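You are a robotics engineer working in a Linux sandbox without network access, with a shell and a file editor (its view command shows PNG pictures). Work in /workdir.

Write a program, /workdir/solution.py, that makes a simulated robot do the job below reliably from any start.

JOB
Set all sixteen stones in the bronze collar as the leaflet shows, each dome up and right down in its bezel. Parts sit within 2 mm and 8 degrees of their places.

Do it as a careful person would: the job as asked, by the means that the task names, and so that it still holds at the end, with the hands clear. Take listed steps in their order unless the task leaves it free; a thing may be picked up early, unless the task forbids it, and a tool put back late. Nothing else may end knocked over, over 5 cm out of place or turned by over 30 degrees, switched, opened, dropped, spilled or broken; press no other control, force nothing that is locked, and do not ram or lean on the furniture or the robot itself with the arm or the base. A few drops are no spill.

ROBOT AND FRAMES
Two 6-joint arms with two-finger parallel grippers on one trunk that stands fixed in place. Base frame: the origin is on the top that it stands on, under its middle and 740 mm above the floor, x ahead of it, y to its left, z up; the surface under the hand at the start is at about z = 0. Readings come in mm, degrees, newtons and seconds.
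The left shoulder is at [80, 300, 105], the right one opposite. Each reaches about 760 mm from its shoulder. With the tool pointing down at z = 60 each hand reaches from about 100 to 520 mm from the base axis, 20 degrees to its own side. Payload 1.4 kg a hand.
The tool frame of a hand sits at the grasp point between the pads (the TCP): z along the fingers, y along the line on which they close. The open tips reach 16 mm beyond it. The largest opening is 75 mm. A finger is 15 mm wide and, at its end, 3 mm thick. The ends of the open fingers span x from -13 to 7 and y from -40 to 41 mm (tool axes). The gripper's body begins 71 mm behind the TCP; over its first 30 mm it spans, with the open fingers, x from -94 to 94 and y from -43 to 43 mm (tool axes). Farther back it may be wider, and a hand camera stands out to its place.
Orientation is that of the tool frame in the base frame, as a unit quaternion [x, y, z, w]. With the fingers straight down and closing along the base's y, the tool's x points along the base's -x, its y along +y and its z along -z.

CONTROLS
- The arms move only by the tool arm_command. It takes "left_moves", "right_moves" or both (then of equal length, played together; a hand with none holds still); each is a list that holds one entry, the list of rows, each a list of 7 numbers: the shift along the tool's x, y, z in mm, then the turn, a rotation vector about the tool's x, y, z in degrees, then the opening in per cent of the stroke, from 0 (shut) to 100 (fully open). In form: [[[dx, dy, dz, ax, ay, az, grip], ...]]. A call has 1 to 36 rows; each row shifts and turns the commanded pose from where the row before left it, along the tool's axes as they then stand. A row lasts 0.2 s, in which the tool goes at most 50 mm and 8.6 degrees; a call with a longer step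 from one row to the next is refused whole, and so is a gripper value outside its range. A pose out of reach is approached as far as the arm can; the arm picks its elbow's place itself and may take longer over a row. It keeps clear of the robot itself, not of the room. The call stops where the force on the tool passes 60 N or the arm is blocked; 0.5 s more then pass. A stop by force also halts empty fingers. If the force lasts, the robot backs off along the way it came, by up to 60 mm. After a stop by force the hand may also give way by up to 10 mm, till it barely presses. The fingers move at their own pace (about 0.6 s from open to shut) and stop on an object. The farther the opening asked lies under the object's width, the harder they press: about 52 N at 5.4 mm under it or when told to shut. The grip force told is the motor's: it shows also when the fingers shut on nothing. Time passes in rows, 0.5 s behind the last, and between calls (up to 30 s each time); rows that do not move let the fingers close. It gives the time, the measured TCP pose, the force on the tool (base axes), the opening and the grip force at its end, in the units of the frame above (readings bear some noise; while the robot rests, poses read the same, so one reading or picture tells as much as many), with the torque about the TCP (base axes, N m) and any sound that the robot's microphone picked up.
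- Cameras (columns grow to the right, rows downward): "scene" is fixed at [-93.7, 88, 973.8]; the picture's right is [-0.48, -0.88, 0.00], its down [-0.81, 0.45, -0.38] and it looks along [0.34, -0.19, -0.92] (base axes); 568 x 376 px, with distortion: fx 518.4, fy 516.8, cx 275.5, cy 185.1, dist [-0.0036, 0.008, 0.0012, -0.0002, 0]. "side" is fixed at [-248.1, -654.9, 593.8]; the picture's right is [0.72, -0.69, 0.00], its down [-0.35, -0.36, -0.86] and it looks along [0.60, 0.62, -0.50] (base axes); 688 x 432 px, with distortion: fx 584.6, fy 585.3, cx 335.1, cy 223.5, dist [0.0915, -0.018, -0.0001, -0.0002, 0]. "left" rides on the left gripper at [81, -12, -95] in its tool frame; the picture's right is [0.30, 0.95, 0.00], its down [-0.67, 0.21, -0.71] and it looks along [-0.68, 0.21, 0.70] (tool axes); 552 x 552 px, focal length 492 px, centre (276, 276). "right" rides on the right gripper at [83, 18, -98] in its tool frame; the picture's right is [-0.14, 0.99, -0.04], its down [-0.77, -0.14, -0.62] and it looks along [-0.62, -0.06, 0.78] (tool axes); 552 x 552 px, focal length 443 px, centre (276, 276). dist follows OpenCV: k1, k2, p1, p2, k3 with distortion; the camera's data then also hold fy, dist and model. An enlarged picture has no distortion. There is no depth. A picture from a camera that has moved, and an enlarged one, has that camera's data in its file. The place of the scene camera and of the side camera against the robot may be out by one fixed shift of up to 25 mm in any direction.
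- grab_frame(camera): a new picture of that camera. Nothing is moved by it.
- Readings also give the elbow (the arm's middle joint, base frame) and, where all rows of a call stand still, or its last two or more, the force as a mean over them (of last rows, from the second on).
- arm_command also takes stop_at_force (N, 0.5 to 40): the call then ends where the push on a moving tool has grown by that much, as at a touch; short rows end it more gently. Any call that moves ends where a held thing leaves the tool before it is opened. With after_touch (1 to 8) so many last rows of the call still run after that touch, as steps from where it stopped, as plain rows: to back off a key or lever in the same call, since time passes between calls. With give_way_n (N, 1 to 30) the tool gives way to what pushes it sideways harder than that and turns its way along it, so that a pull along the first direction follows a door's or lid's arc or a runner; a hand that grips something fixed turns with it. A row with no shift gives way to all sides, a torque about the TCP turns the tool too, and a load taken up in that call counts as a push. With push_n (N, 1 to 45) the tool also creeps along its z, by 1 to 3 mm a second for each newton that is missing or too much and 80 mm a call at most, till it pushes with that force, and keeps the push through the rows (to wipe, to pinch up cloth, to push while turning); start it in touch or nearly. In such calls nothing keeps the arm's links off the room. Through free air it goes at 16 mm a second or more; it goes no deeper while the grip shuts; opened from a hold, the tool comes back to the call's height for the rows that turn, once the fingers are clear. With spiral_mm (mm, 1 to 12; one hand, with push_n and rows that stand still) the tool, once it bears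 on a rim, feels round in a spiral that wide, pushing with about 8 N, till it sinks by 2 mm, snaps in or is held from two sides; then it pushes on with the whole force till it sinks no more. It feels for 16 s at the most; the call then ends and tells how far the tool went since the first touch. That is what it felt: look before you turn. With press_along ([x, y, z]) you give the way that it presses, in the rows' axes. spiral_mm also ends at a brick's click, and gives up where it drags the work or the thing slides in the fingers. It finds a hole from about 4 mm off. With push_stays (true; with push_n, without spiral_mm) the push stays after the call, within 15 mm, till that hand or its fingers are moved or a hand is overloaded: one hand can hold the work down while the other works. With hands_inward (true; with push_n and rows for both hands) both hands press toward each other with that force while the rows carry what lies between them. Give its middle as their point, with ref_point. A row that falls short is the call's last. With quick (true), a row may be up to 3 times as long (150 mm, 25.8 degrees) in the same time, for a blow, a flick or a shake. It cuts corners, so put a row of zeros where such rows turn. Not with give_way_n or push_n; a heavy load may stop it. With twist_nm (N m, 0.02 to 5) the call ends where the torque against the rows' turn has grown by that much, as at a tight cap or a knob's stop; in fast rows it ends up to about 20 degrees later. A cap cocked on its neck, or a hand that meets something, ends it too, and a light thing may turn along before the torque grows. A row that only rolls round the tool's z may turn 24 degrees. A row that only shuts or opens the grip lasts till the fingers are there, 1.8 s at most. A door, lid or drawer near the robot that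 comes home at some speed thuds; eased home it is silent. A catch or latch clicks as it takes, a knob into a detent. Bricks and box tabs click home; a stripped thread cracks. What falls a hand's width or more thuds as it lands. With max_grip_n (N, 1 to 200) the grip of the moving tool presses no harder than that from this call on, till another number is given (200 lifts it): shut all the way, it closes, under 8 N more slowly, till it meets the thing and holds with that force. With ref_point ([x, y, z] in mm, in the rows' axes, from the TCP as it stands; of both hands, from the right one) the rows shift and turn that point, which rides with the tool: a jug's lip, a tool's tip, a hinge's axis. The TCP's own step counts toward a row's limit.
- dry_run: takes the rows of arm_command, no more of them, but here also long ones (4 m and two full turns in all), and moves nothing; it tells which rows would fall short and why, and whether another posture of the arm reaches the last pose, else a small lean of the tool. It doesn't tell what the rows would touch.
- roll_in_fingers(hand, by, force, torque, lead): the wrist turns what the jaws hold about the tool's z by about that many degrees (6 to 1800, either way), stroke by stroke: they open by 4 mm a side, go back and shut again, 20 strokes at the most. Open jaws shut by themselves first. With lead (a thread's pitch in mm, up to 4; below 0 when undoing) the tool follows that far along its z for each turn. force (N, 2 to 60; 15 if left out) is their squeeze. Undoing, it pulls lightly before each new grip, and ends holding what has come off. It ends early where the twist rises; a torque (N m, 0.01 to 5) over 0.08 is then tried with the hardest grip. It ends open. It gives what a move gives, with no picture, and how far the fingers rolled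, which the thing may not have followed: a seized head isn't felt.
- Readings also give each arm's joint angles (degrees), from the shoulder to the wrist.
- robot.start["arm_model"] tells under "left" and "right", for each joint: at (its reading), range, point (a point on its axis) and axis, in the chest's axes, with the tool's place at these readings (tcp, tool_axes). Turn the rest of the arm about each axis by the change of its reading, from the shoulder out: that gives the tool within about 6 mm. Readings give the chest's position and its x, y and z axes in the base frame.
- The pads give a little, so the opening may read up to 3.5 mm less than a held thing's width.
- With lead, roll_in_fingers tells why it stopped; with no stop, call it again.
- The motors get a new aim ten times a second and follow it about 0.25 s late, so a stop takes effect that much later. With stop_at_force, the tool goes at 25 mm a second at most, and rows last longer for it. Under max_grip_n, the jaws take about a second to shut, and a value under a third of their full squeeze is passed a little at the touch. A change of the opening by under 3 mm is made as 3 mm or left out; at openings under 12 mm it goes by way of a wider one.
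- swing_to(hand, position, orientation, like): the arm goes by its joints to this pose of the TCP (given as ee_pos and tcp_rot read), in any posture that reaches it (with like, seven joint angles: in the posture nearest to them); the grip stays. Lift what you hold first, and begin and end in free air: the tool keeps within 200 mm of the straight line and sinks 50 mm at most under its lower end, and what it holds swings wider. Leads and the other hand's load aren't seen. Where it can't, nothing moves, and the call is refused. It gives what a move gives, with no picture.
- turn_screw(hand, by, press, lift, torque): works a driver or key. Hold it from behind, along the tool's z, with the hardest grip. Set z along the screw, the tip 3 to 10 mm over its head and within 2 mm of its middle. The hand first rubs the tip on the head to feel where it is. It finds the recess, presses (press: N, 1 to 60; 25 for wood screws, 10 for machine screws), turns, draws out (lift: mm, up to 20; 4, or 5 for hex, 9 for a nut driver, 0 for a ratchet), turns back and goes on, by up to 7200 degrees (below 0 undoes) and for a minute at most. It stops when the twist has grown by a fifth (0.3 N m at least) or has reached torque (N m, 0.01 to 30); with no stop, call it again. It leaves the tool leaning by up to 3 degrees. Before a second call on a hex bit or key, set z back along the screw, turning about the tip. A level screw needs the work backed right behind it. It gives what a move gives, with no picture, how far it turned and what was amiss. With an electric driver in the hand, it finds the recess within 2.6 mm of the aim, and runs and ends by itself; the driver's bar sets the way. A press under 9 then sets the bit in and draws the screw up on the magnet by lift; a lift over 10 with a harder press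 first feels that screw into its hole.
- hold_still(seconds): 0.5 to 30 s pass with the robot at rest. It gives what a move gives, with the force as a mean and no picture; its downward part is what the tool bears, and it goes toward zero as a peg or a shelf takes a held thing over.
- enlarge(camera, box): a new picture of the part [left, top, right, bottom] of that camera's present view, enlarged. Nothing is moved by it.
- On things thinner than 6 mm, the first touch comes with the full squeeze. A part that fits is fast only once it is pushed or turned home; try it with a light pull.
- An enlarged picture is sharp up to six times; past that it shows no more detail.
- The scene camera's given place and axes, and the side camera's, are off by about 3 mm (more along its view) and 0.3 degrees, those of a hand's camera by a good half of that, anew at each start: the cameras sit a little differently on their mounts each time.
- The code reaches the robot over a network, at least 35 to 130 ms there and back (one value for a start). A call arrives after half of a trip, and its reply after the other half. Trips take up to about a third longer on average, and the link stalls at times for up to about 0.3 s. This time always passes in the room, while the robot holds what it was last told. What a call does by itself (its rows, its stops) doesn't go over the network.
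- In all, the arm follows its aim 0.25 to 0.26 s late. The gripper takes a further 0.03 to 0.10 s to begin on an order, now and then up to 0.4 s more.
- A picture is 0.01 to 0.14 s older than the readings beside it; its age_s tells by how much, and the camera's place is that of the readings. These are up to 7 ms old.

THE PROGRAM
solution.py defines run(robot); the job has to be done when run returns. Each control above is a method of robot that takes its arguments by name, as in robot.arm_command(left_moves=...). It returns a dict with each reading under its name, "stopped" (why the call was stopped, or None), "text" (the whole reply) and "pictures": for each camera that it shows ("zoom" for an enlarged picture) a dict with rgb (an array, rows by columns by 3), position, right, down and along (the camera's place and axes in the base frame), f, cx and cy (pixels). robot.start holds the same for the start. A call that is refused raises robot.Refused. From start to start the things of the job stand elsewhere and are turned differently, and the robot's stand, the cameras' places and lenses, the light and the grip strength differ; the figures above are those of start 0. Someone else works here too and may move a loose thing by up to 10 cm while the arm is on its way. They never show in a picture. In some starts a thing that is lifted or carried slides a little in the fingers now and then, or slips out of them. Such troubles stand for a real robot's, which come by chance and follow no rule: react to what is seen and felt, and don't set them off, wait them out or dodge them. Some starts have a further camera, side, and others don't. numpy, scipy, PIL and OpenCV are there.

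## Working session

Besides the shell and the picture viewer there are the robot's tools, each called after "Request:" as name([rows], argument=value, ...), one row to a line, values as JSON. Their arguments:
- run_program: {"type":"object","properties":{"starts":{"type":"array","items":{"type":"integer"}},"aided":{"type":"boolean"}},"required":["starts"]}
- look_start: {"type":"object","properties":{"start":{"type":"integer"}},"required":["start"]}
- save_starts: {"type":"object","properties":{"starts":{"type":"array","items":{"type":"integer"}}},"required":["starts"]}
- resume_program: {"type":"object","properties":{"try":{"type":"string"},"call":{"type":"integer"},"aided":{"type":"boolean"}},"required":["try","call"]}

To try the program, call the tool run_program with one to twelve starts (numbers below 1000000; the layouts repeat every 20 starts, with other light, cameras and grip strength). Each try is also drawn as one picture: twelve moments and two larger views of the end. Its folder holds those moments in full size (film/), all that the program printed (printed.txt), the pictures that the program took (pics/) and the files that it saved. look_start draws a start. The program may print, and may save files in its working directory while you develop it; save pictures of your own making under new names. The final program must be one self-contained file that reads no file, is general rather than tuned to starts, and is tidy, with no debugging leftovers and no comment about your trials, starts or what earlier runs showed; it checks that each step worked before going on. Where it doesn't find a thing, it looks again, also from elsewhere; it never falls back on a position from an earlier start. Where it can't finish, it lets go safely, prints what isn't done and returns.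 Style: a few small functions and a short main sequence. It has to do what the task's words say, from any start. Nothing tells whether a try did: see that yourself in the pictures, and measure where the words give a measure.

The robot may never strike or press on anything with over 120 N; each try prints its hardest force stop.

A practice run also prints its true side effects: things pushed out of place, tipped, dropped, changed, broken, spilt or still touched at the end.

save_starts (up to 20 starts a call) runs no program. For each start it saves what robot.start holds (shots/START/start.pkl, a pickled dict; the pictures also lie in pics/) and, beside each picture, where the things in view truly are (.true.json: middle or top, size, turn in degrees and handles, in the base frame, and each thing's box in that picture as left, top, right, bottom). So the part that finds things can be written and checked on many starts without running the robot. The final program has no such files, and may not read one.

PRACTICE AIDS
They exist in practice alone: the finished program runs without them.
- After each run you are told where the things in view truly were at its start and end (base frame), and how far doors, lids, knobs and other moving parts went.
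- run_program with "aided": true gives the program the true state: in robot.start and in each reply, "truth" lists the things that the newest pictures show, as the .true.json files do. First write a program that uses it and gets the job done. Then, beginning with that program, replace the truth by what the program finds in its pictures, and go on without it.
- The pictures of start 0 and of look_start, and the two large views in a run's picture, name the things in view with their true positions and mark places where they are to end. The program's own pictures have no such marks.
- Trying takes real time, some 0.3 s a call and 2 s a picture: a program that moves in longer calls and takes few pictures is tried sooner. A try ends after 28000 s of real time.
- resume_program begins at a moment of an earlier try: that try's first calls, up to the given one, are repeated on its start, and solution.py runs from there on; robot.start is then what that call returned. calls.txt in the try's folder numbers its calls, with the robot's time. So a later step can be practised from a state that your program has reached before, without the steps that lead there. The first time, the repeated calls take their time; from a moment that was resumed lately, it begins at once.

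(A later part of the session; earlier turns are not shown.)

View /workdir/out/m.png

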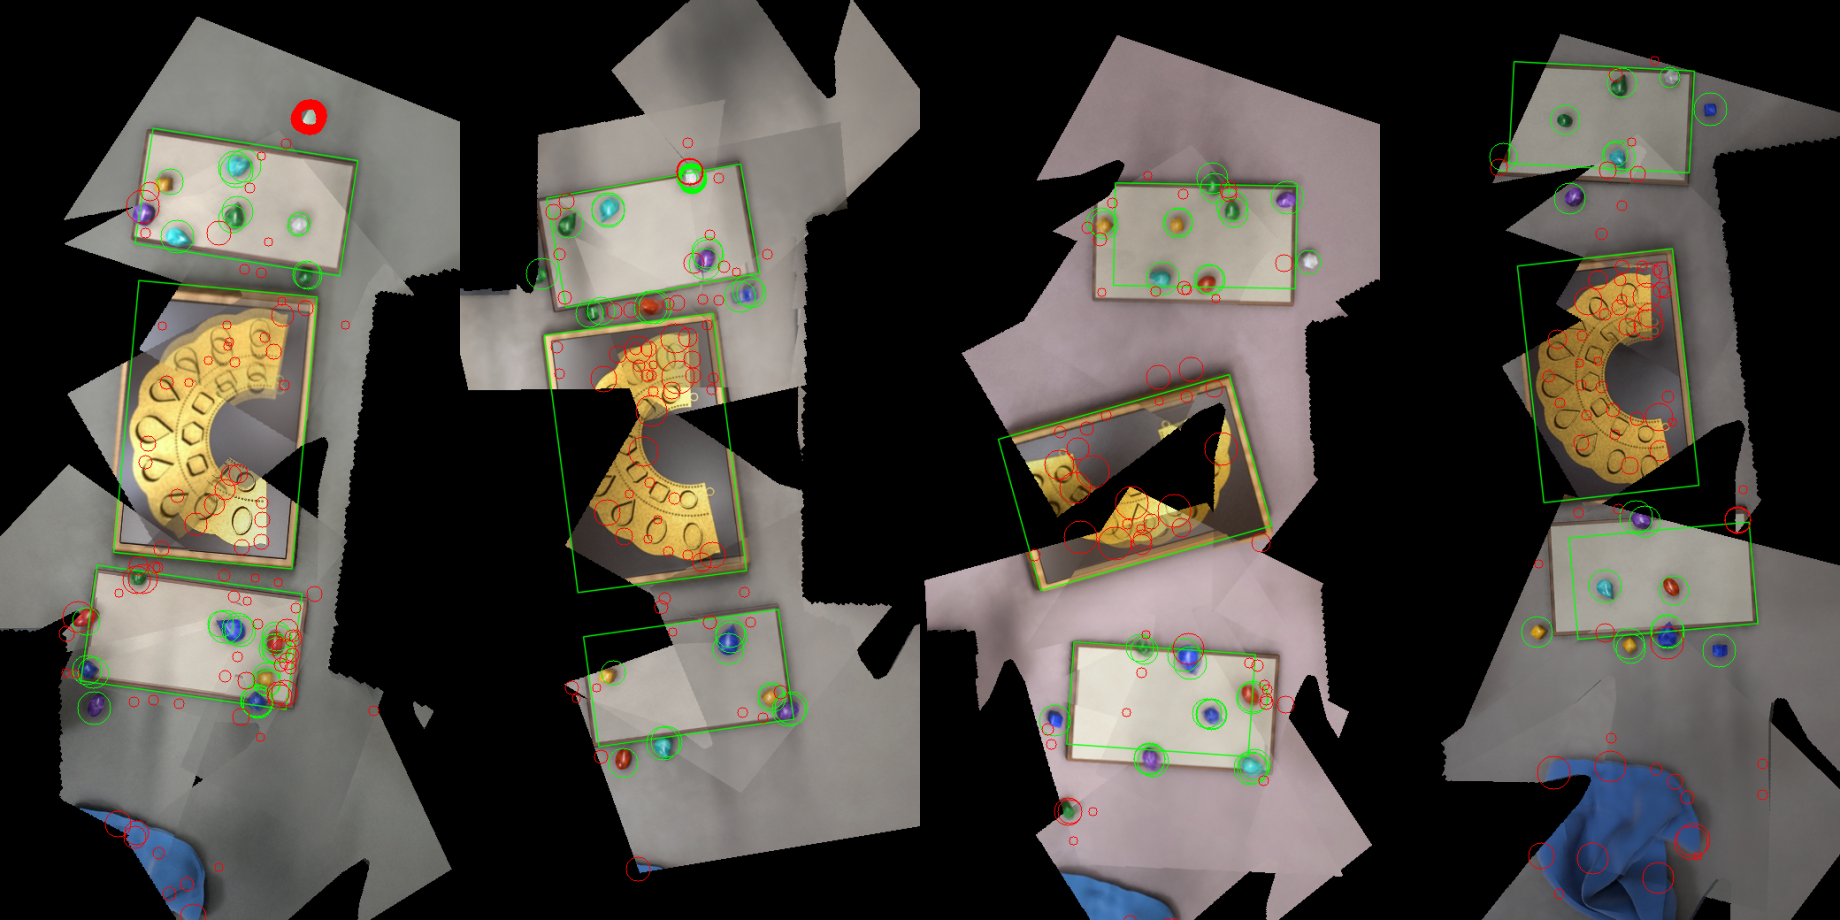

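```bash
cd /workdir && ls && wc -l src/*.py && cat build.sh && cat src/p0_geometry.py src/p1_shapes.py src/p2_view.py
```

```text
build.sh
dev
out
pics
runs
shots
solution.py
src
start0
  148 src/p0_geometry.py
   54 src/p1_shapes.py
   62 src/p2_view.py
  192 src/p3_arm.py
  109 src/p4_collar.py
  176 src/p5_scene.py
  153 src/p6_stones.py
  168 src/p7_calibrate.py
   80 src/p8_survey.py
 1142 total
cd /workdir && cat src/p*.py > dev/core.py
"""Set sixteen stones in the bronze collar as the leaflet shows.

Both arms are calibrated against the collar's outline, the leaflet is read, and each stone
is then found, stood dome up if need be, and lowered into its bezel under the hand's camera.
Lengths are in mm and angles in degrees; poses are 4 x 4 matrices.
"""
import math
from dataclasses import dataclass
from functools import cached_property
from itertools import cycle, product

import cv2
import numpy as np
from scipy import ndimage
from scipy.spatial.transform import Rotation


class Trouble(Exception):
    """A step did not work out."""


# ---------------------------------------------------------------- geometry

X, Y, Z = 0, 1, 2
UP = np.array([0.0, 0.0, 1.0])


def pose(rotation, position):
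    T = np.eye(4)
    T[:3, :3], T[:3, 3] = rotation, position
    return T


def shift(x, y, z):
    return np.array([[1, 0, 0, x], [0, 1, 0, y], [0, 0, 1, z], [0, 0, 0, 1.0]])


def turn(axis, angle):
    T, i, j = np.eye(4), (axis + 1) % 3, (axis + 2) % 3
    T[i, i] = T[j, j] = math.cos(math.radians(angle))
    T[j, i] = math.sin(math.radians(angle))
    T[i, j] = -T[j, i]
    return T


def inv(T):
    return pose(T[:3, :3].T, -T[:3, :3].T @ T[:3, 3])


def apply(T, points):
    return np.asarray(points) @ T[:3, :3].T + T[:3, 3]


def twist(T):
    """Shift and rotation vector of a pose."""
    return np.concatenate([T[:3, 3], Rotation.from_matrix(T[:3, :3]).as_rotvec(degrees=True)])


def untwist(v):
    return pose(cv2.Rodrigues(np.radians(np.asarray(v[3:6], float)))[0], v[:3])


def unit(v):
    return v / (np.linalg.norm(v, axis=-1, keepdims=True) + 1e-12)


def angle_between(a, b):
    return np.degrees(np.arccos(np.clip(unit(a) @ unit(b), -1, 1)))


def tilt(T):
    return angle_between(T[:3, Z], UP)


def distance(A, B):
    return np.linalg.norm(A[:3, 3] - B[:3, 3])


def heading(T):
    return math.degrees(math.atan2(T[1, 0], T[0, 0]))


def lifted(points, z=0.0):
    """Points of a plane as points in space."""
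    points = np.asarray(points, float)
    return np.concatenate([points, np.full(points.shape[:-1] + (1,), z)], -1)


def hull(points):
    return cv2.convexHull(np.asarray(points, np.float32))[:, 0].astype(float)


def resample(polygon, count):
    """Evenly spaced points on an anticlockwise polygon, and their outward normals."""
    polygon = np.vstack([polygon, polygon[:1]])
    arc = np.concatenate([[0], np.cumsum(np.linalg.norm(np.diff(polygon[:, :2], axis=0), axis=1))])
    at = (np.arange(count) + np.array([[0.4], [0.5], [0.6]])) * arc[-1] / count
    before, points, after = np.stack([np.interp(at, arc, column) for column in polygon.T], -1)
    return points, unit((after - before)[:, [Y, X]]) * (1, -1)


def ramp(value, zero, one):
    return np.clip((value - zero) / (one - zero), 0, 1)


def grid(*axes):
    return np.array(list(product(*axes)), float)


def box(frame, low, high):
    """An obstacle: the transform into its own axes, and its half size."""
    low, high = np.asarray(low, float), np.asarray(high, float)
    return inv(frame @ shift(*(low + high) / 2)), (high - low) / 2


def bounds(frame, points):
    return box(frame, points.min(0), points.max(0))


def gaps(points, boxes):
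    """Distance of each point from the nearest box, negative inside."""
    frames, halves = (np.array(column) for column in zip(*boxes))
    over = np.abs(frames[:, :3, :3] @ points.T + frames[:, :3, 3:]) - halves[..., None]
    return (np.sqrt(np.square(np.maximum(over, 0)).sum(1)) + np.minimum(over.max(1), 0)).min(0)


def ranges(origin, rays, boxes):
    """How far each ray goes till it meets a box."""
    nearest = np.full(len(rays), 1e4)
    for frame, half in boxes:
        walls = (np.array([[-1], [1]]) * half - apply(frame, origin))[..., None] / (frame[:3, :3] @ rays.T + 1e-9)
        enters, leaves = walls.min(0).max(0), walls.max(0).min(0)
        nearest = np.where((0 < enters) & (enters < np.minimum(leaves, nearest)), enters, nearest)
    return nearest


def jacobian(function, x, step=1e-3):
    value = function(x)
    return value, np.stack([(function(x + step * e) - value) / step for e in np.eye(len(x))], -1)


def newton_step(residual, J, weight, offset, sigma):
    """Weighted Gauss-Newton step under a prior that lies at -offset, with spread sigma."""
    prior = 1 / np.square(sigma)
    return -np.linalg.solve(J.T @ (J * weight[:, None]) + np.diag(prior),
                            J.T @ (weight * residual) + prior * offset)


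# ---------------------------------------------------------------- the parts, at scale 1

def polar(radius, angle):
    """Collar coordinates: the origin is the middle of the neck, and the collar hangs toward -y."""
    return np.stack([radius * np.sin(np.radians(angle)), -radius * np.cos(np.radians(angle))], -1)


def collar_outline():
    outer, inner = np.linspace(-96.9, 96.9, 195), np.linspace(99.8, -99.8, 101)
    return np.vstack([polar(124.84 + 4.95 * np.abs(np.cos(np.pi * outer / 21)), outer), polar(51.12, inner)])


COLLAR = collar_outline()
COLLAR_EDGE, COLLAR_NORMAL = map(lifted, resample(COLLAR, 520))
PAD = np.array([(-137, -140), (137, -140), (137, 34), (-137, 34)])
RIM_HEIGHT = 4.8
HALF_HEIGHT, CHAMFER_WIDTH, CHAMFER_HEIGHT = 7.5, 0.84, 1.07
# Rings of a stone's dome: share of the outline, and height over the stone's middle.
DOME = ((1, 3.72), (0.95, 4.75), (0.85, 5.63), (0.7, 6.28), (0.5, 6.93), (0.25, 7.35))


class Cut:
    """A shape of stone about its middle, with the dome toward +z; it looks the same in so many turns."""

    def __init__(self, name, outline, turns):
        self.name, self.outline, self.turns = name, hull(outline), turns
        sides = unit(np.roll(self.outline, -1, 0) - self.outline)[:, ::-1] * (1, -1)
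        mitres = sides + np.roll(sides, 1, 0)
        foot = self.outline - CHAMFER_WIDTH * mitres / (mitres * sides).sum(1, keepdims=True)
        self.body = np.vstack([lifted(foot, -HALF_HEIGHT), lifted(self.outline, CHAMFER_HEIGHT - HALF_HEIGHT)]
                              + [lifted(self.outline * share, z) for share, z in DOME])


def drop_outline(width, length):
    return np.vstack([(0, length / 2), CIRCLE * width - (0, (length - width) / 2)])


CIRCLE = polar(0.5, np.arange(0, 360, 10))
HEXAGON = Cut("hexagon", polar(9.5, np.arange(30, 360, 60)), 6)
SQUARE = Cut("square", [np.multiply(c, s) for c in ((6.95, 5.5), (5.5, 6.95)) for s in product((1, -1), (1, -1))], 4)
ROUND = Cut("cabochon", CIRCLE * 14.85, 36)
OVAL = Cut("oval", CIRCLE * (15.9, 23.9), 2)
DROP = Cut("drop", drop_outline(17.9, 25.9), 1)
LARGE_DROP = Cut("large drop", drop_outline(22.9, 31.35), 1)

# The leaflet's steps, from the middle of each row outward: cut, radius and angle of the bezels.
STEPS = ((HEXAGON, 67, 0), (SQUARE, 67, 27), (SQUARE, 67, 54), (ROUND, 67, 81), (LARGE_DROP, 105, 0),
         (DROP, 105, 21), (DROP, 105, 42), (OVAL, 105, 63), (OVAL, 105, 84))
# Hue, its spread, and least saturation of the coloured kinds; howlite is white, the fingers' rubber dark.
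KINDS = {"carnelian": (5, 13, 0.55), "amber": (43, 11, 0.56), "malachite": (128, 30, 0.33),
         "turquoise": (181, 22, 0.33), "lapis": (229, 17, 0.42), "amethyst": (275, 26, 0.32)}
HOWLITE, RUBBER = "howlite", "rubber"


# ---------------------------------------------------------------- pictures

def camera_pose(picture):
    axes = np.column_stack([picture["right"], picture["down"], picture["along"]])
    return pose(Rotation.from_matrix(axes).as_matrix(), picture["position"])


def sample(image, uv, outside=0):
    uv = (uv - 0.5).astype(np.float32)
    return cv2.remap(image, uv[..., 0], uv[..., 1], cv2.INTER_LINEAR, borderValue=outside)


class View:
    """A white-balanced picture, its camera's pose, and a mask of what is hidden in it."""

    def __init__(self, picture, camera, white):
        self.rgb = (picture["rgb"] / white).astype(np.float32)
        self.f, self.centre = picture["f"], np.array([picture["cx"], picture["cy"]])
        self.camera = camera
        self.hidden = np.zeros(self.rgb.shape[:2], np.uint8)

    def project(self, points, camera=None):
        camera = self.camera if camera is None else camera
        local = (np.asarray(points) - camera[:3, 3]) @ camera[:3, :3]
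        return local[..., :2] / np.maximum(local[..., 2:], 1) * self.f + self.centre

    def ray(self, uv):
        return unit(lifted((np.asarray(uv) - self.centre) / self.f, 1) @ self.camera[:3, :3].T)

    def at_height(self, uv, z):
        ray = self.ray(uv)
        return self.camera[:3, 3] + ray * (z - self.camera[Z, 3]) / np.minimum(ray[..., 2:], -1e-3)

    def px_per_mm(self, point):
        return self.f / max(1.0, (point - self.camera[:3, 3]) @ self.camera[:3, Z])

    def cover(self, points, margin=0):
        """Mask of a convex body, grown by a margin in pixels."""
        corners = np.clip(hull(self.project(points)), -2e4, 2e4).astype(np.int32)
        mask = cv2.fillConvexPoly(np.zeros_like(self.hidden), corners, 1)
        return cv2.polylines(mask, [corners], True, 1, 1 + 2 * int(margin))

    def hide(self, bodies, margin):
        for body in bodies:
            self.hidden |= self.cover(body, margin * self.px_per_mm(body[0]))

    def hide_boxes(self, boxes, within=5e3, above=-1e3):
        """Hide those parts of the boxes that lie within a range of the camera and above a height."""
        rows, columns = self.hidden.shape
        rays = self.ray(grid(np.arange(0.5, 92) * rows / 92, np.arange(0.5, 92) * columns / 92)[:, ::-1])
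        reach = ranges(self.camera[:3, 3], rays, boxes)
        mask = (reach < within) & (self.camera[Z, 3] + reach * rays[:, Z] > above)
        self.hidden |= cv2.resize(cv2.dilate(mask.reshape(92, 92).astype(np.uint8), None), (columns, rows))

    def shows(self, uv):
        return sample(self.hidden, uv, outside=1) == 0

    def flatten(self, image, plane, xs, ys):
        """The image as it lies on a plane; rows run along ys and columns along xs."""
        return sample(image, self.project(apply(plane, lifted(np.dstack(np.meshgrid(xs, ys))))))
```

```bash
cd /workdir && cat src/p3_arm.py src/p4_collar.py
```

```text
# ---------------------------------------------------------------- the arms

UPPER_ARM, FOREARM, WRIST_DROP = 264.0, (245.0, 60.0), 74.0
DOWN = turn(Y, 180)
WRIST_TO_TOOL = shift(-44, 0, -166.3) @ DOWN
JOINT_LOW = np.array([-135, -75, 24, -84, 8, -114])
JOINT_HIGH = np.array([150, 105, 171, 85, 172, 114])
BASE_PLAY = 0.11
STROKE = 75.0
TIP = 16.0
# A finger from its tip up: z, least x, greatest x and thickness, in the tool's axes.
FINGER = ((16, -5, 7, 2.7), (-6, -30, 7, 7), (-50, -90, 10, 28), (-72, -90, 10, 28))


def link_frames(side, q):
    """Frames of the hand's pitch link and of the tool; side is 1 for the left arm, else -1."""
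    pitch = (shift(60, 300 * side, 105) @ turn(Z, -side * q[0]) @ shift(20, 0, 0) @ turn(Y, q[1])
             @ shift(0, 0, UPPER_ARM) @ turn(Y, q[2] - 90) @ shift(FOREARM[0], 0, FOREARM[1])
             @ turn(Y, q[3] - 90) @ shift(0, 0, -WRIST_DROP))
    return pitch, pitch @ turn(X, side * (q[4] - 90)) @ turn(Z, side * q[5]) @ WRIST_TO_TOOL


def forward(side, q):
    return link_frames(side, q)[1]


def inverse(side, tool):
    """Joint angles for a tool pose; out of reach, those of the stretched arm."""
    wrist = tool @ inv(WRIST_TO_TOOL)
    x, y, z = wrist[:3, 3] - (60, 300 * side, 105)
    swing = math.degrees(math.atan2(y, x))
    R = turn(Z, -swing) @ wrist
    pitch, lean, roll = math.atan2(R[0, 2], R[2, 2]), math.asin(-R[1, 2]), math.atan2(R[1, 0], R[1, 1])
    out, up = math.hypot(x, y) - 20 + WRIST_DROP * math.sin(pitch), z + WRIST_DROP * math.cos(pitch)
    span, fore = math.hypot(out, up), math.hypot(*FOREARM)
    rise = math.acos(np.clip((UPPER_ARM ** 2 + span ** 2 - fore ** 2) / (2 * UPPER_ARM * span), -1, 1))
    bend = math.acos(np.clip((span ** 2 - UPPER_ARM ** 2 - fore ** 2) / (2 * UPPER_ARM * fore), -1, 1))
    shoulder, elbow = math.atan2(out, up) - rise, bend + math.atan2(FOREARM[1], FOREARM[0])
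    return np.degrees([-side * math.radians(swing), shoulder, elbow, pitch + math.pi - shoulder - elbow,
                       math.pi / 2 + side * lean, side * roll])


def joint_room(q):
    return min((q - JOINT_LOW).min(), (JOINT_HIGH - q).min())


def finger_bodies(width):
    """Convex pieces of the fingers and the palm, in the tool's axes."""
    bodies = [np.array([(x, sign * (width / 2 + out), z) for z, x0, x1, thick in pair
                        for x in (x0, x1) for out in (0, thick)])
              for sign in (1, -1) for pair in zip(FINGER, FINGER[1:])]
    return bodies + [grid((-90, 5), (-45, 45), (-58, -72))]


class Arm:
    """One arm, with a model of how its true pose differs from its readings."""

    # Spread of the errors: base pose, offsets of joints 2 to 6, wrist sag, camera bracket.
    ERROR_SIGMA = np.array([4, 4, 4, 1, 1, 3, 1, 1, 3, 3, 3, 0.6, 0.6, 2.5, 2.5, 2.5, 0.25, 0.25, 0.25])

    def __init__(self, robot, hand):
        self.robot, self.hand, self.side = robot, hand, 1 if hand == "left" else -1
        self.reply = robot.start
        picture = robot.start["pictures"][hand]
        axes = Rotation.from_matrix(np.transpose(robot.start["arm_model"][hand]["tool_axes"]))
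        self.aim = pose(axes.as_matrix(), self.read("ee_pos"))
        self.bracket = inv(self.aim) @ camera_pose(picture)
        self.eye = self.bracket.copy()
        self.white = np.ones(3)
        self.lens = View(picture, self.eye, self.white)
        self.errors = np.zeros(len(self.ERROR_SIGMA))
        self.play = 0.0
        self.opening = STROKE
        self.load, self.held = None, None

    def read(self, name):
        return self.reply[f"{self.hand}_{name}"]

    def reading(self):
        return pose(Rotation.from_quat(self.read("tcp_rot")).as_matrix(), self.read("ee_pos"))

    def joints(self):
        return inverse(self.side, self.reading())

    def faults(self, q, play, errors):
        """The true base's offset, the joints' offsets and the true camera bracket."""
        sag = np.sin(np.radians([q[1] + q[2] + q[3] - 180, q[4] - 90])) * errors[11:13]
        base = shift(60, 300 * self.side, 105)
        offsets = np.array([play, *errors[6:8], *errors[8:10] - sag, errors[10]])
        return base @ untwist(errors) @ inv(base), offsets, self.bracket @ untwist(errors[13:])

    def camera_at(self, q, play=0.0, errors=None):
        base, offsets, bracket = self.faults(q, play, self.errors if errors is None else errors)
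        return base @ forward(self.side, q + offsets) @ bracket

    def tool(self):
        """Where the tool truly is."""
        return self.camera_at(self.joints(), self.play) @ inv(self.eye)

    def solve(self, tool):
        """The joint readings at which the tool truly has this pose."""
        base, offsets, bracket = self.faults(inverse(self.side, tool), 0.0, self.errors)
        q = inverse(self.side, inv(base) @ tool @ self.eye @ inv(bracket))
        return q - self.faults(q - offsets, 0.0, self.errors)[1]

    def line(self, start, goal, step):
        """Joint angles along a straight way on which the hand turns as the joints allow."""
        first, last = forward(self.side, start), forward(self.side, goal)
        count = math.ceil(max(distance(first, last) / step, np.abs(goal - start).max() / 6, 1))
        way = []
        for share in np.arange(1, count + 1) / count:
            q = start + share * (goal - start)
            tool = forward(self.side, q)
            tool[:3, 3] = first[:3, 3] + share * (last - first)[:3, 3]
            straight = inverse(self.side, tool)
            way.append(np.clip(straight, JOINT_LOW - 2, JOINT_HIGH + 2))
        return way

    def play_rows(self, rows, **options):
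        before = self.joints()[0]
        moves = {f"{self.hand}_moves": [[[*map(float, row), 100 * self.opening / STROKE] for row in rows]]}
        try:
            self.reply = self.robot.arm_command(**moves, **options)
        except self.robot.Refused as refusal:
            raise Trouble(f"a move was refused: {refusal}") from refusal
        self.play = np.clip(self.play + before - self.joints()[0], -BASE_PLAY, BASE_PLAY)
        if self.reply["stopped"]:
            self.aim = self.reading()
            raise Trouble(f"a move was stopped: {self.reply['stopped']}")

    def rows_along(self, way):
        rows, last = [], self.aim
        for tool in (forward(self.side, q) for q in way):
            step = twist(inv(last) @ tool)
            parts = math.ceil(max(np.linalg.norm(step[:3]) / 48, np.linalg.norm(step[3:]) / 8.4, 1))
            stops = [untwist(step * i / parts) for i in range(parts + 1)]
            rows += [twist(inv(a) @ b) for a, b in zip(stops, stops[1:])]
            last = tool
        return rows

    def follow(self, way):
        """Move through these joint angles; most of what the soft joints leave over is made up in the next move."""
        rows, goal = self.rows_along(way), forward(self.side, way[-1])
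        for i in range(0, len(rows), 36):
            self.play_rows(rows[i:i + 36])
        miss = twist(inv(goal) @ self.reading())
        if np.linalg.norm(miss[:3]) > 25 or np.linalg.norm(miss[3:]) > 7:
            self.aim = self.reading()
            raise Trouble("a move fell short")
        self.aim = goal @ untwist(0.7 * miss)

    def go(self, tool, step=8.0):
        goal = np.clip(self.solve(tool), JOINT_LOW - 2, JOINT_HIGH + 2)
        self.follow(self.line(inverse(self.side, self.aim), goal, step))

    def settle(self, tool, within):
        """Go to a pose, and again while the tool rests too far off; tell how far off it ends."""
        for _ in range(3):
            self.go(tool)
            if distance(self.tool(), tool) < within:
                break
        return distance(self.tool(), tool)

    def set_opening(self, width, force=200):
        self.opening = float(np.clip(width, 0, STROKE))
        self.play_rows(np.zeros((2, 6)), max_grip_n=force)
        return self.read("width")

    def look(self, point=None, radius=0.0):
        """A picture from the hand: all of it, or enlarged round a point."""
        height, width = self.lens.hidden.shape
        box = [0, 0, width, height]
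        if point is not None:
            self.lens.camera = self.tool() @ self.eye
            half = int(np.clip(radius * self.lens.px_per_mm(point), width / 12, min(width, height) / 2))
            u, v = np.clip(self.lens.project(point), half, (width - half, height - half))
            box = [int(u) - half, int(v) - half, int(u) + half, int(v) + half]
        picture = self.robot.enlarge(camera=self.hand, box=box)["pictures"]["zoom"]
        q = inverse(self.side, camera_pose(picture) @ inv(self.bracket))
        view = View(picture, self.camera_at(q, self.play), self.white)
        view.joints, view.play, view.tool = q, self.play, view.camera @ inv(self.eye)
        view.hide([apply(view.tool, body) for body in finger_bodies(self.read("width"))], 1.0)
        return view

    def sight(self):
        """The line of sight through the half of the picture that is free of the fingers, in the tool's axes."""
        return unit(self.eye[:3, :3] @ (0, -0.26, 1))

    def gazing(self, point, rotation, reach):
        return shift(*point) @ rotation @ shift(*-(self.eye[:3, 3] + reach * self.sight()))


# ---------------------------------------------------------------- seeing the collar

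def goldness(rgb):
    return (rgb[..., 1] - rgb[..., 2]) / (rgb[..., 1] + rgb[..., 2] + 12)


def peak_offset(values, index):
    """Sub-sample place of each row's peak."""
    rows = np.arange(len(index))
    a, b, c = (values[rows, index + i] for i in (-1, 0, 1))
    return np.clip(0.5 * (a - c) / np.minimum(a - 2 * b + c, -1e-6), -1, 1)


def edge_normals(view, points, normals, camera=None):
    """The normals of level edges, as they lie in the picture."""
    along = view.project(points + 0.1 * np.cross(UP, normals), camera) - view.project(points, camera)
    return unit(along)[:, ::-1] * (-1, 1)


def collar_edges(view, camera, scale, reach):
    """Search across the expected outline for the step from bronze to the dark pad."""
    points = COLLAR_EDGE * scale
    uv = view.project(points, camera)
    normal = edge_normals(view, points, COLLAR_NORMAL, camera)
    steps = np.arange(-reach - 5, reach + 5.1, 0.5)
    lines = uv[:, None] + normal[:, None] * steps[:, None]
    rgb, shown = sample(view.rgb, lines), view.shows(lines)
    gold, level = goldness(rgb), rgb @ (0.4, 0.6, -0.7)
    fall = -ndimage.gaussian_filter1d(level, 1.5, axis=1, order=1)[:, 10:-10]
    inside, outside = np.s_[:, 2:-18], np.s_[:, 18:-2]
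    score = fall / (np.abs(level[inside]) + 10) * shown[inside] * shown[outside]
    typical = np.percentile(gold[shown], 75) if shown.any() else 1.0
    score *= (gold[inside] - gold[outside] > 0.35 * typical) & (gold[inside] > 0.55 * typical)
    best = np.clip(score.argmax(1), 1, score.shape[1] - 2)
    found = score[np.arange(len(best)), best] > 0.02
    edge = uv + normal * (steps[best + 10] + 0.5 * peak_offset(fall, best))[:, None]
    return found, edge[found], normal[found], shown.all(1).sum()


def track_collar(view, collar, scale, reaches=(24, 14, 7, 3, 3)):
    """Refine the collar's pose in a picture; give it, its edge points and their share of those in view."""
    camera, bias = inv(collar) @ view.camera, np.zeros(2)
    for reach in reaches:
        found, edge, normal, expected = collar_edges(view, camera, scale, reach)
        if found.sum() < 30:
            return collar, 0, 0.0
        points = COLLAR_EDGE[found] * scale
        wall = np.outer(((camera[:3, 3] - points) * COLLAR_NORMAL[found]).sum(1) > 0, UP)
        for _ in range(4):
            state = np.r_[np.zeros(6), bias]
            miss, J = jacobian(lambda v: v[6] + (normal * (
                view.project(points - wall * v[7], camera @ untwist(v)) - edge)).sum(1), state)
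            noise = max(0.15, 1.5 * np.median(np.abs(miss)))
            weight = 1 / (noise ** 2 + (miss / 2) ** 2 + (miss / 3) ** 4 / noise ** 2)
            step = newton_step(miss, J, weight, state, [10, 10, 10, 3, 3, 3, 0.3, 0.15])
            camera, bias = camera @ untwist(step), bias + step[6:]
    count = int((np.abs(miss) < 0.8).sum())
    return view.camera @ inv(camera), count, count / max(expected, 1)


def match_collar(view, plane, half, cell, shapes):
    """For each scale and yaw, how well and where the collar's shape matches on a plane."""
    xs = np.arange(-half, half, cell)
    gold = view.flatten(goldness(view.rgb) * (1 - view.hidden), plane, xs, xs)
    for scale, yaw in shapes:
        pattern = np.zeros((101, 101), np.float32)
        for polygon, sign in ((PAD, -1), (COLLAR, 1)):
            corners = apply(turn(Z, yaw), lifted(polygon))[:, :2] * scale / cell + 50
            cv2.fillPoly(pattern, [np.round(corners * 16).astype(np.int32)], sign, shift=4)
        for sign in (1, -1):
            pattern[pattern == sign] /= (pattern == sign).sum()
        _, score, _, (i, j) = cv2.minMaxLoc(cv2.matchTemplate(gold, pattern, cv2.TM_CCORR))
        yield score, scale, plane @ shift(xs[i + 50], xs[j + 50], 0) @ turn(Z, yaw)


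def search_collar(view, scales, height):
    """Find the collar anywhere in a picture; give its pose and scale, or None."""
    matches = list(match_collar(view, shift(300, 0, height), 460, 4, product(scales, range(0, 360, 7))))
    matches.sort(key=lambda match: -match[0])
    fits = [(*track_collar(view, guess, scale, (30, 20, 12, 6, 3, 3)), scale) for _, scale, guess in matches[:8]]
    collar, count, share, scale = max(fits, key=lambda fit: fit[1])
    if count < 0.6 * len(COLLAR_EDGE) or share < 0.8 or angle_between(collar[:3, Z], UP) > 12:
        return None
    return collar, scale


def fit_calibration(arms, sightings, collar, scale):
    """Fit the arms' errors and the collar's pose and scale to all sightings of the collar."""
    sigma = np.concatenate([[100, 100, 20, 30, 0.1]] + [Arm.ERROR_SIGMA] * len(arms))
    prior = np.r_[collar[:2, 3], 28, heading(collar), 1, np.zeros(len(sigma) - 5)]
    x = np.concatenate([collar[:3, 3], [heading(collar), scale]] + [arm.errors for arm in arms])
    focus = shift(0, -50, 220)

    def misses(x):
        errors, result = dict(zip(arms, np.split(x[5:], len(arms)))), []
        for arm, view, seen in sightings:
            camera = shift(*x[:3]) @ turn(Z, x[3]) @ pose(seen[:3, :3], seen[:3, 3] * x[4])
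            model = arm.camera_at(view.joints, view.play, errors[arm])
            result.append(twist(inv(model @ focus) @ camera @ focus) / (0.4, 0.4, 0.4, 0.1, 0.1, 0.1))
        return np.concatenate(result)

    for softness in (1e3, 10, 3):
        miss, J = jacobian(misses, x)
        x = x + newton_step(miss, J, 1 / np.hypot(1, miss / softness), x - prior, sigma)
    for arm, errors in zip(arms, np.split(x[5:], len(arms))):
        arm.errors = errors
    return shift(*x[:3]) @ turn(Z, x[3]), x[4], np.sqrt(np.mean(misses(x) ** 2))
```

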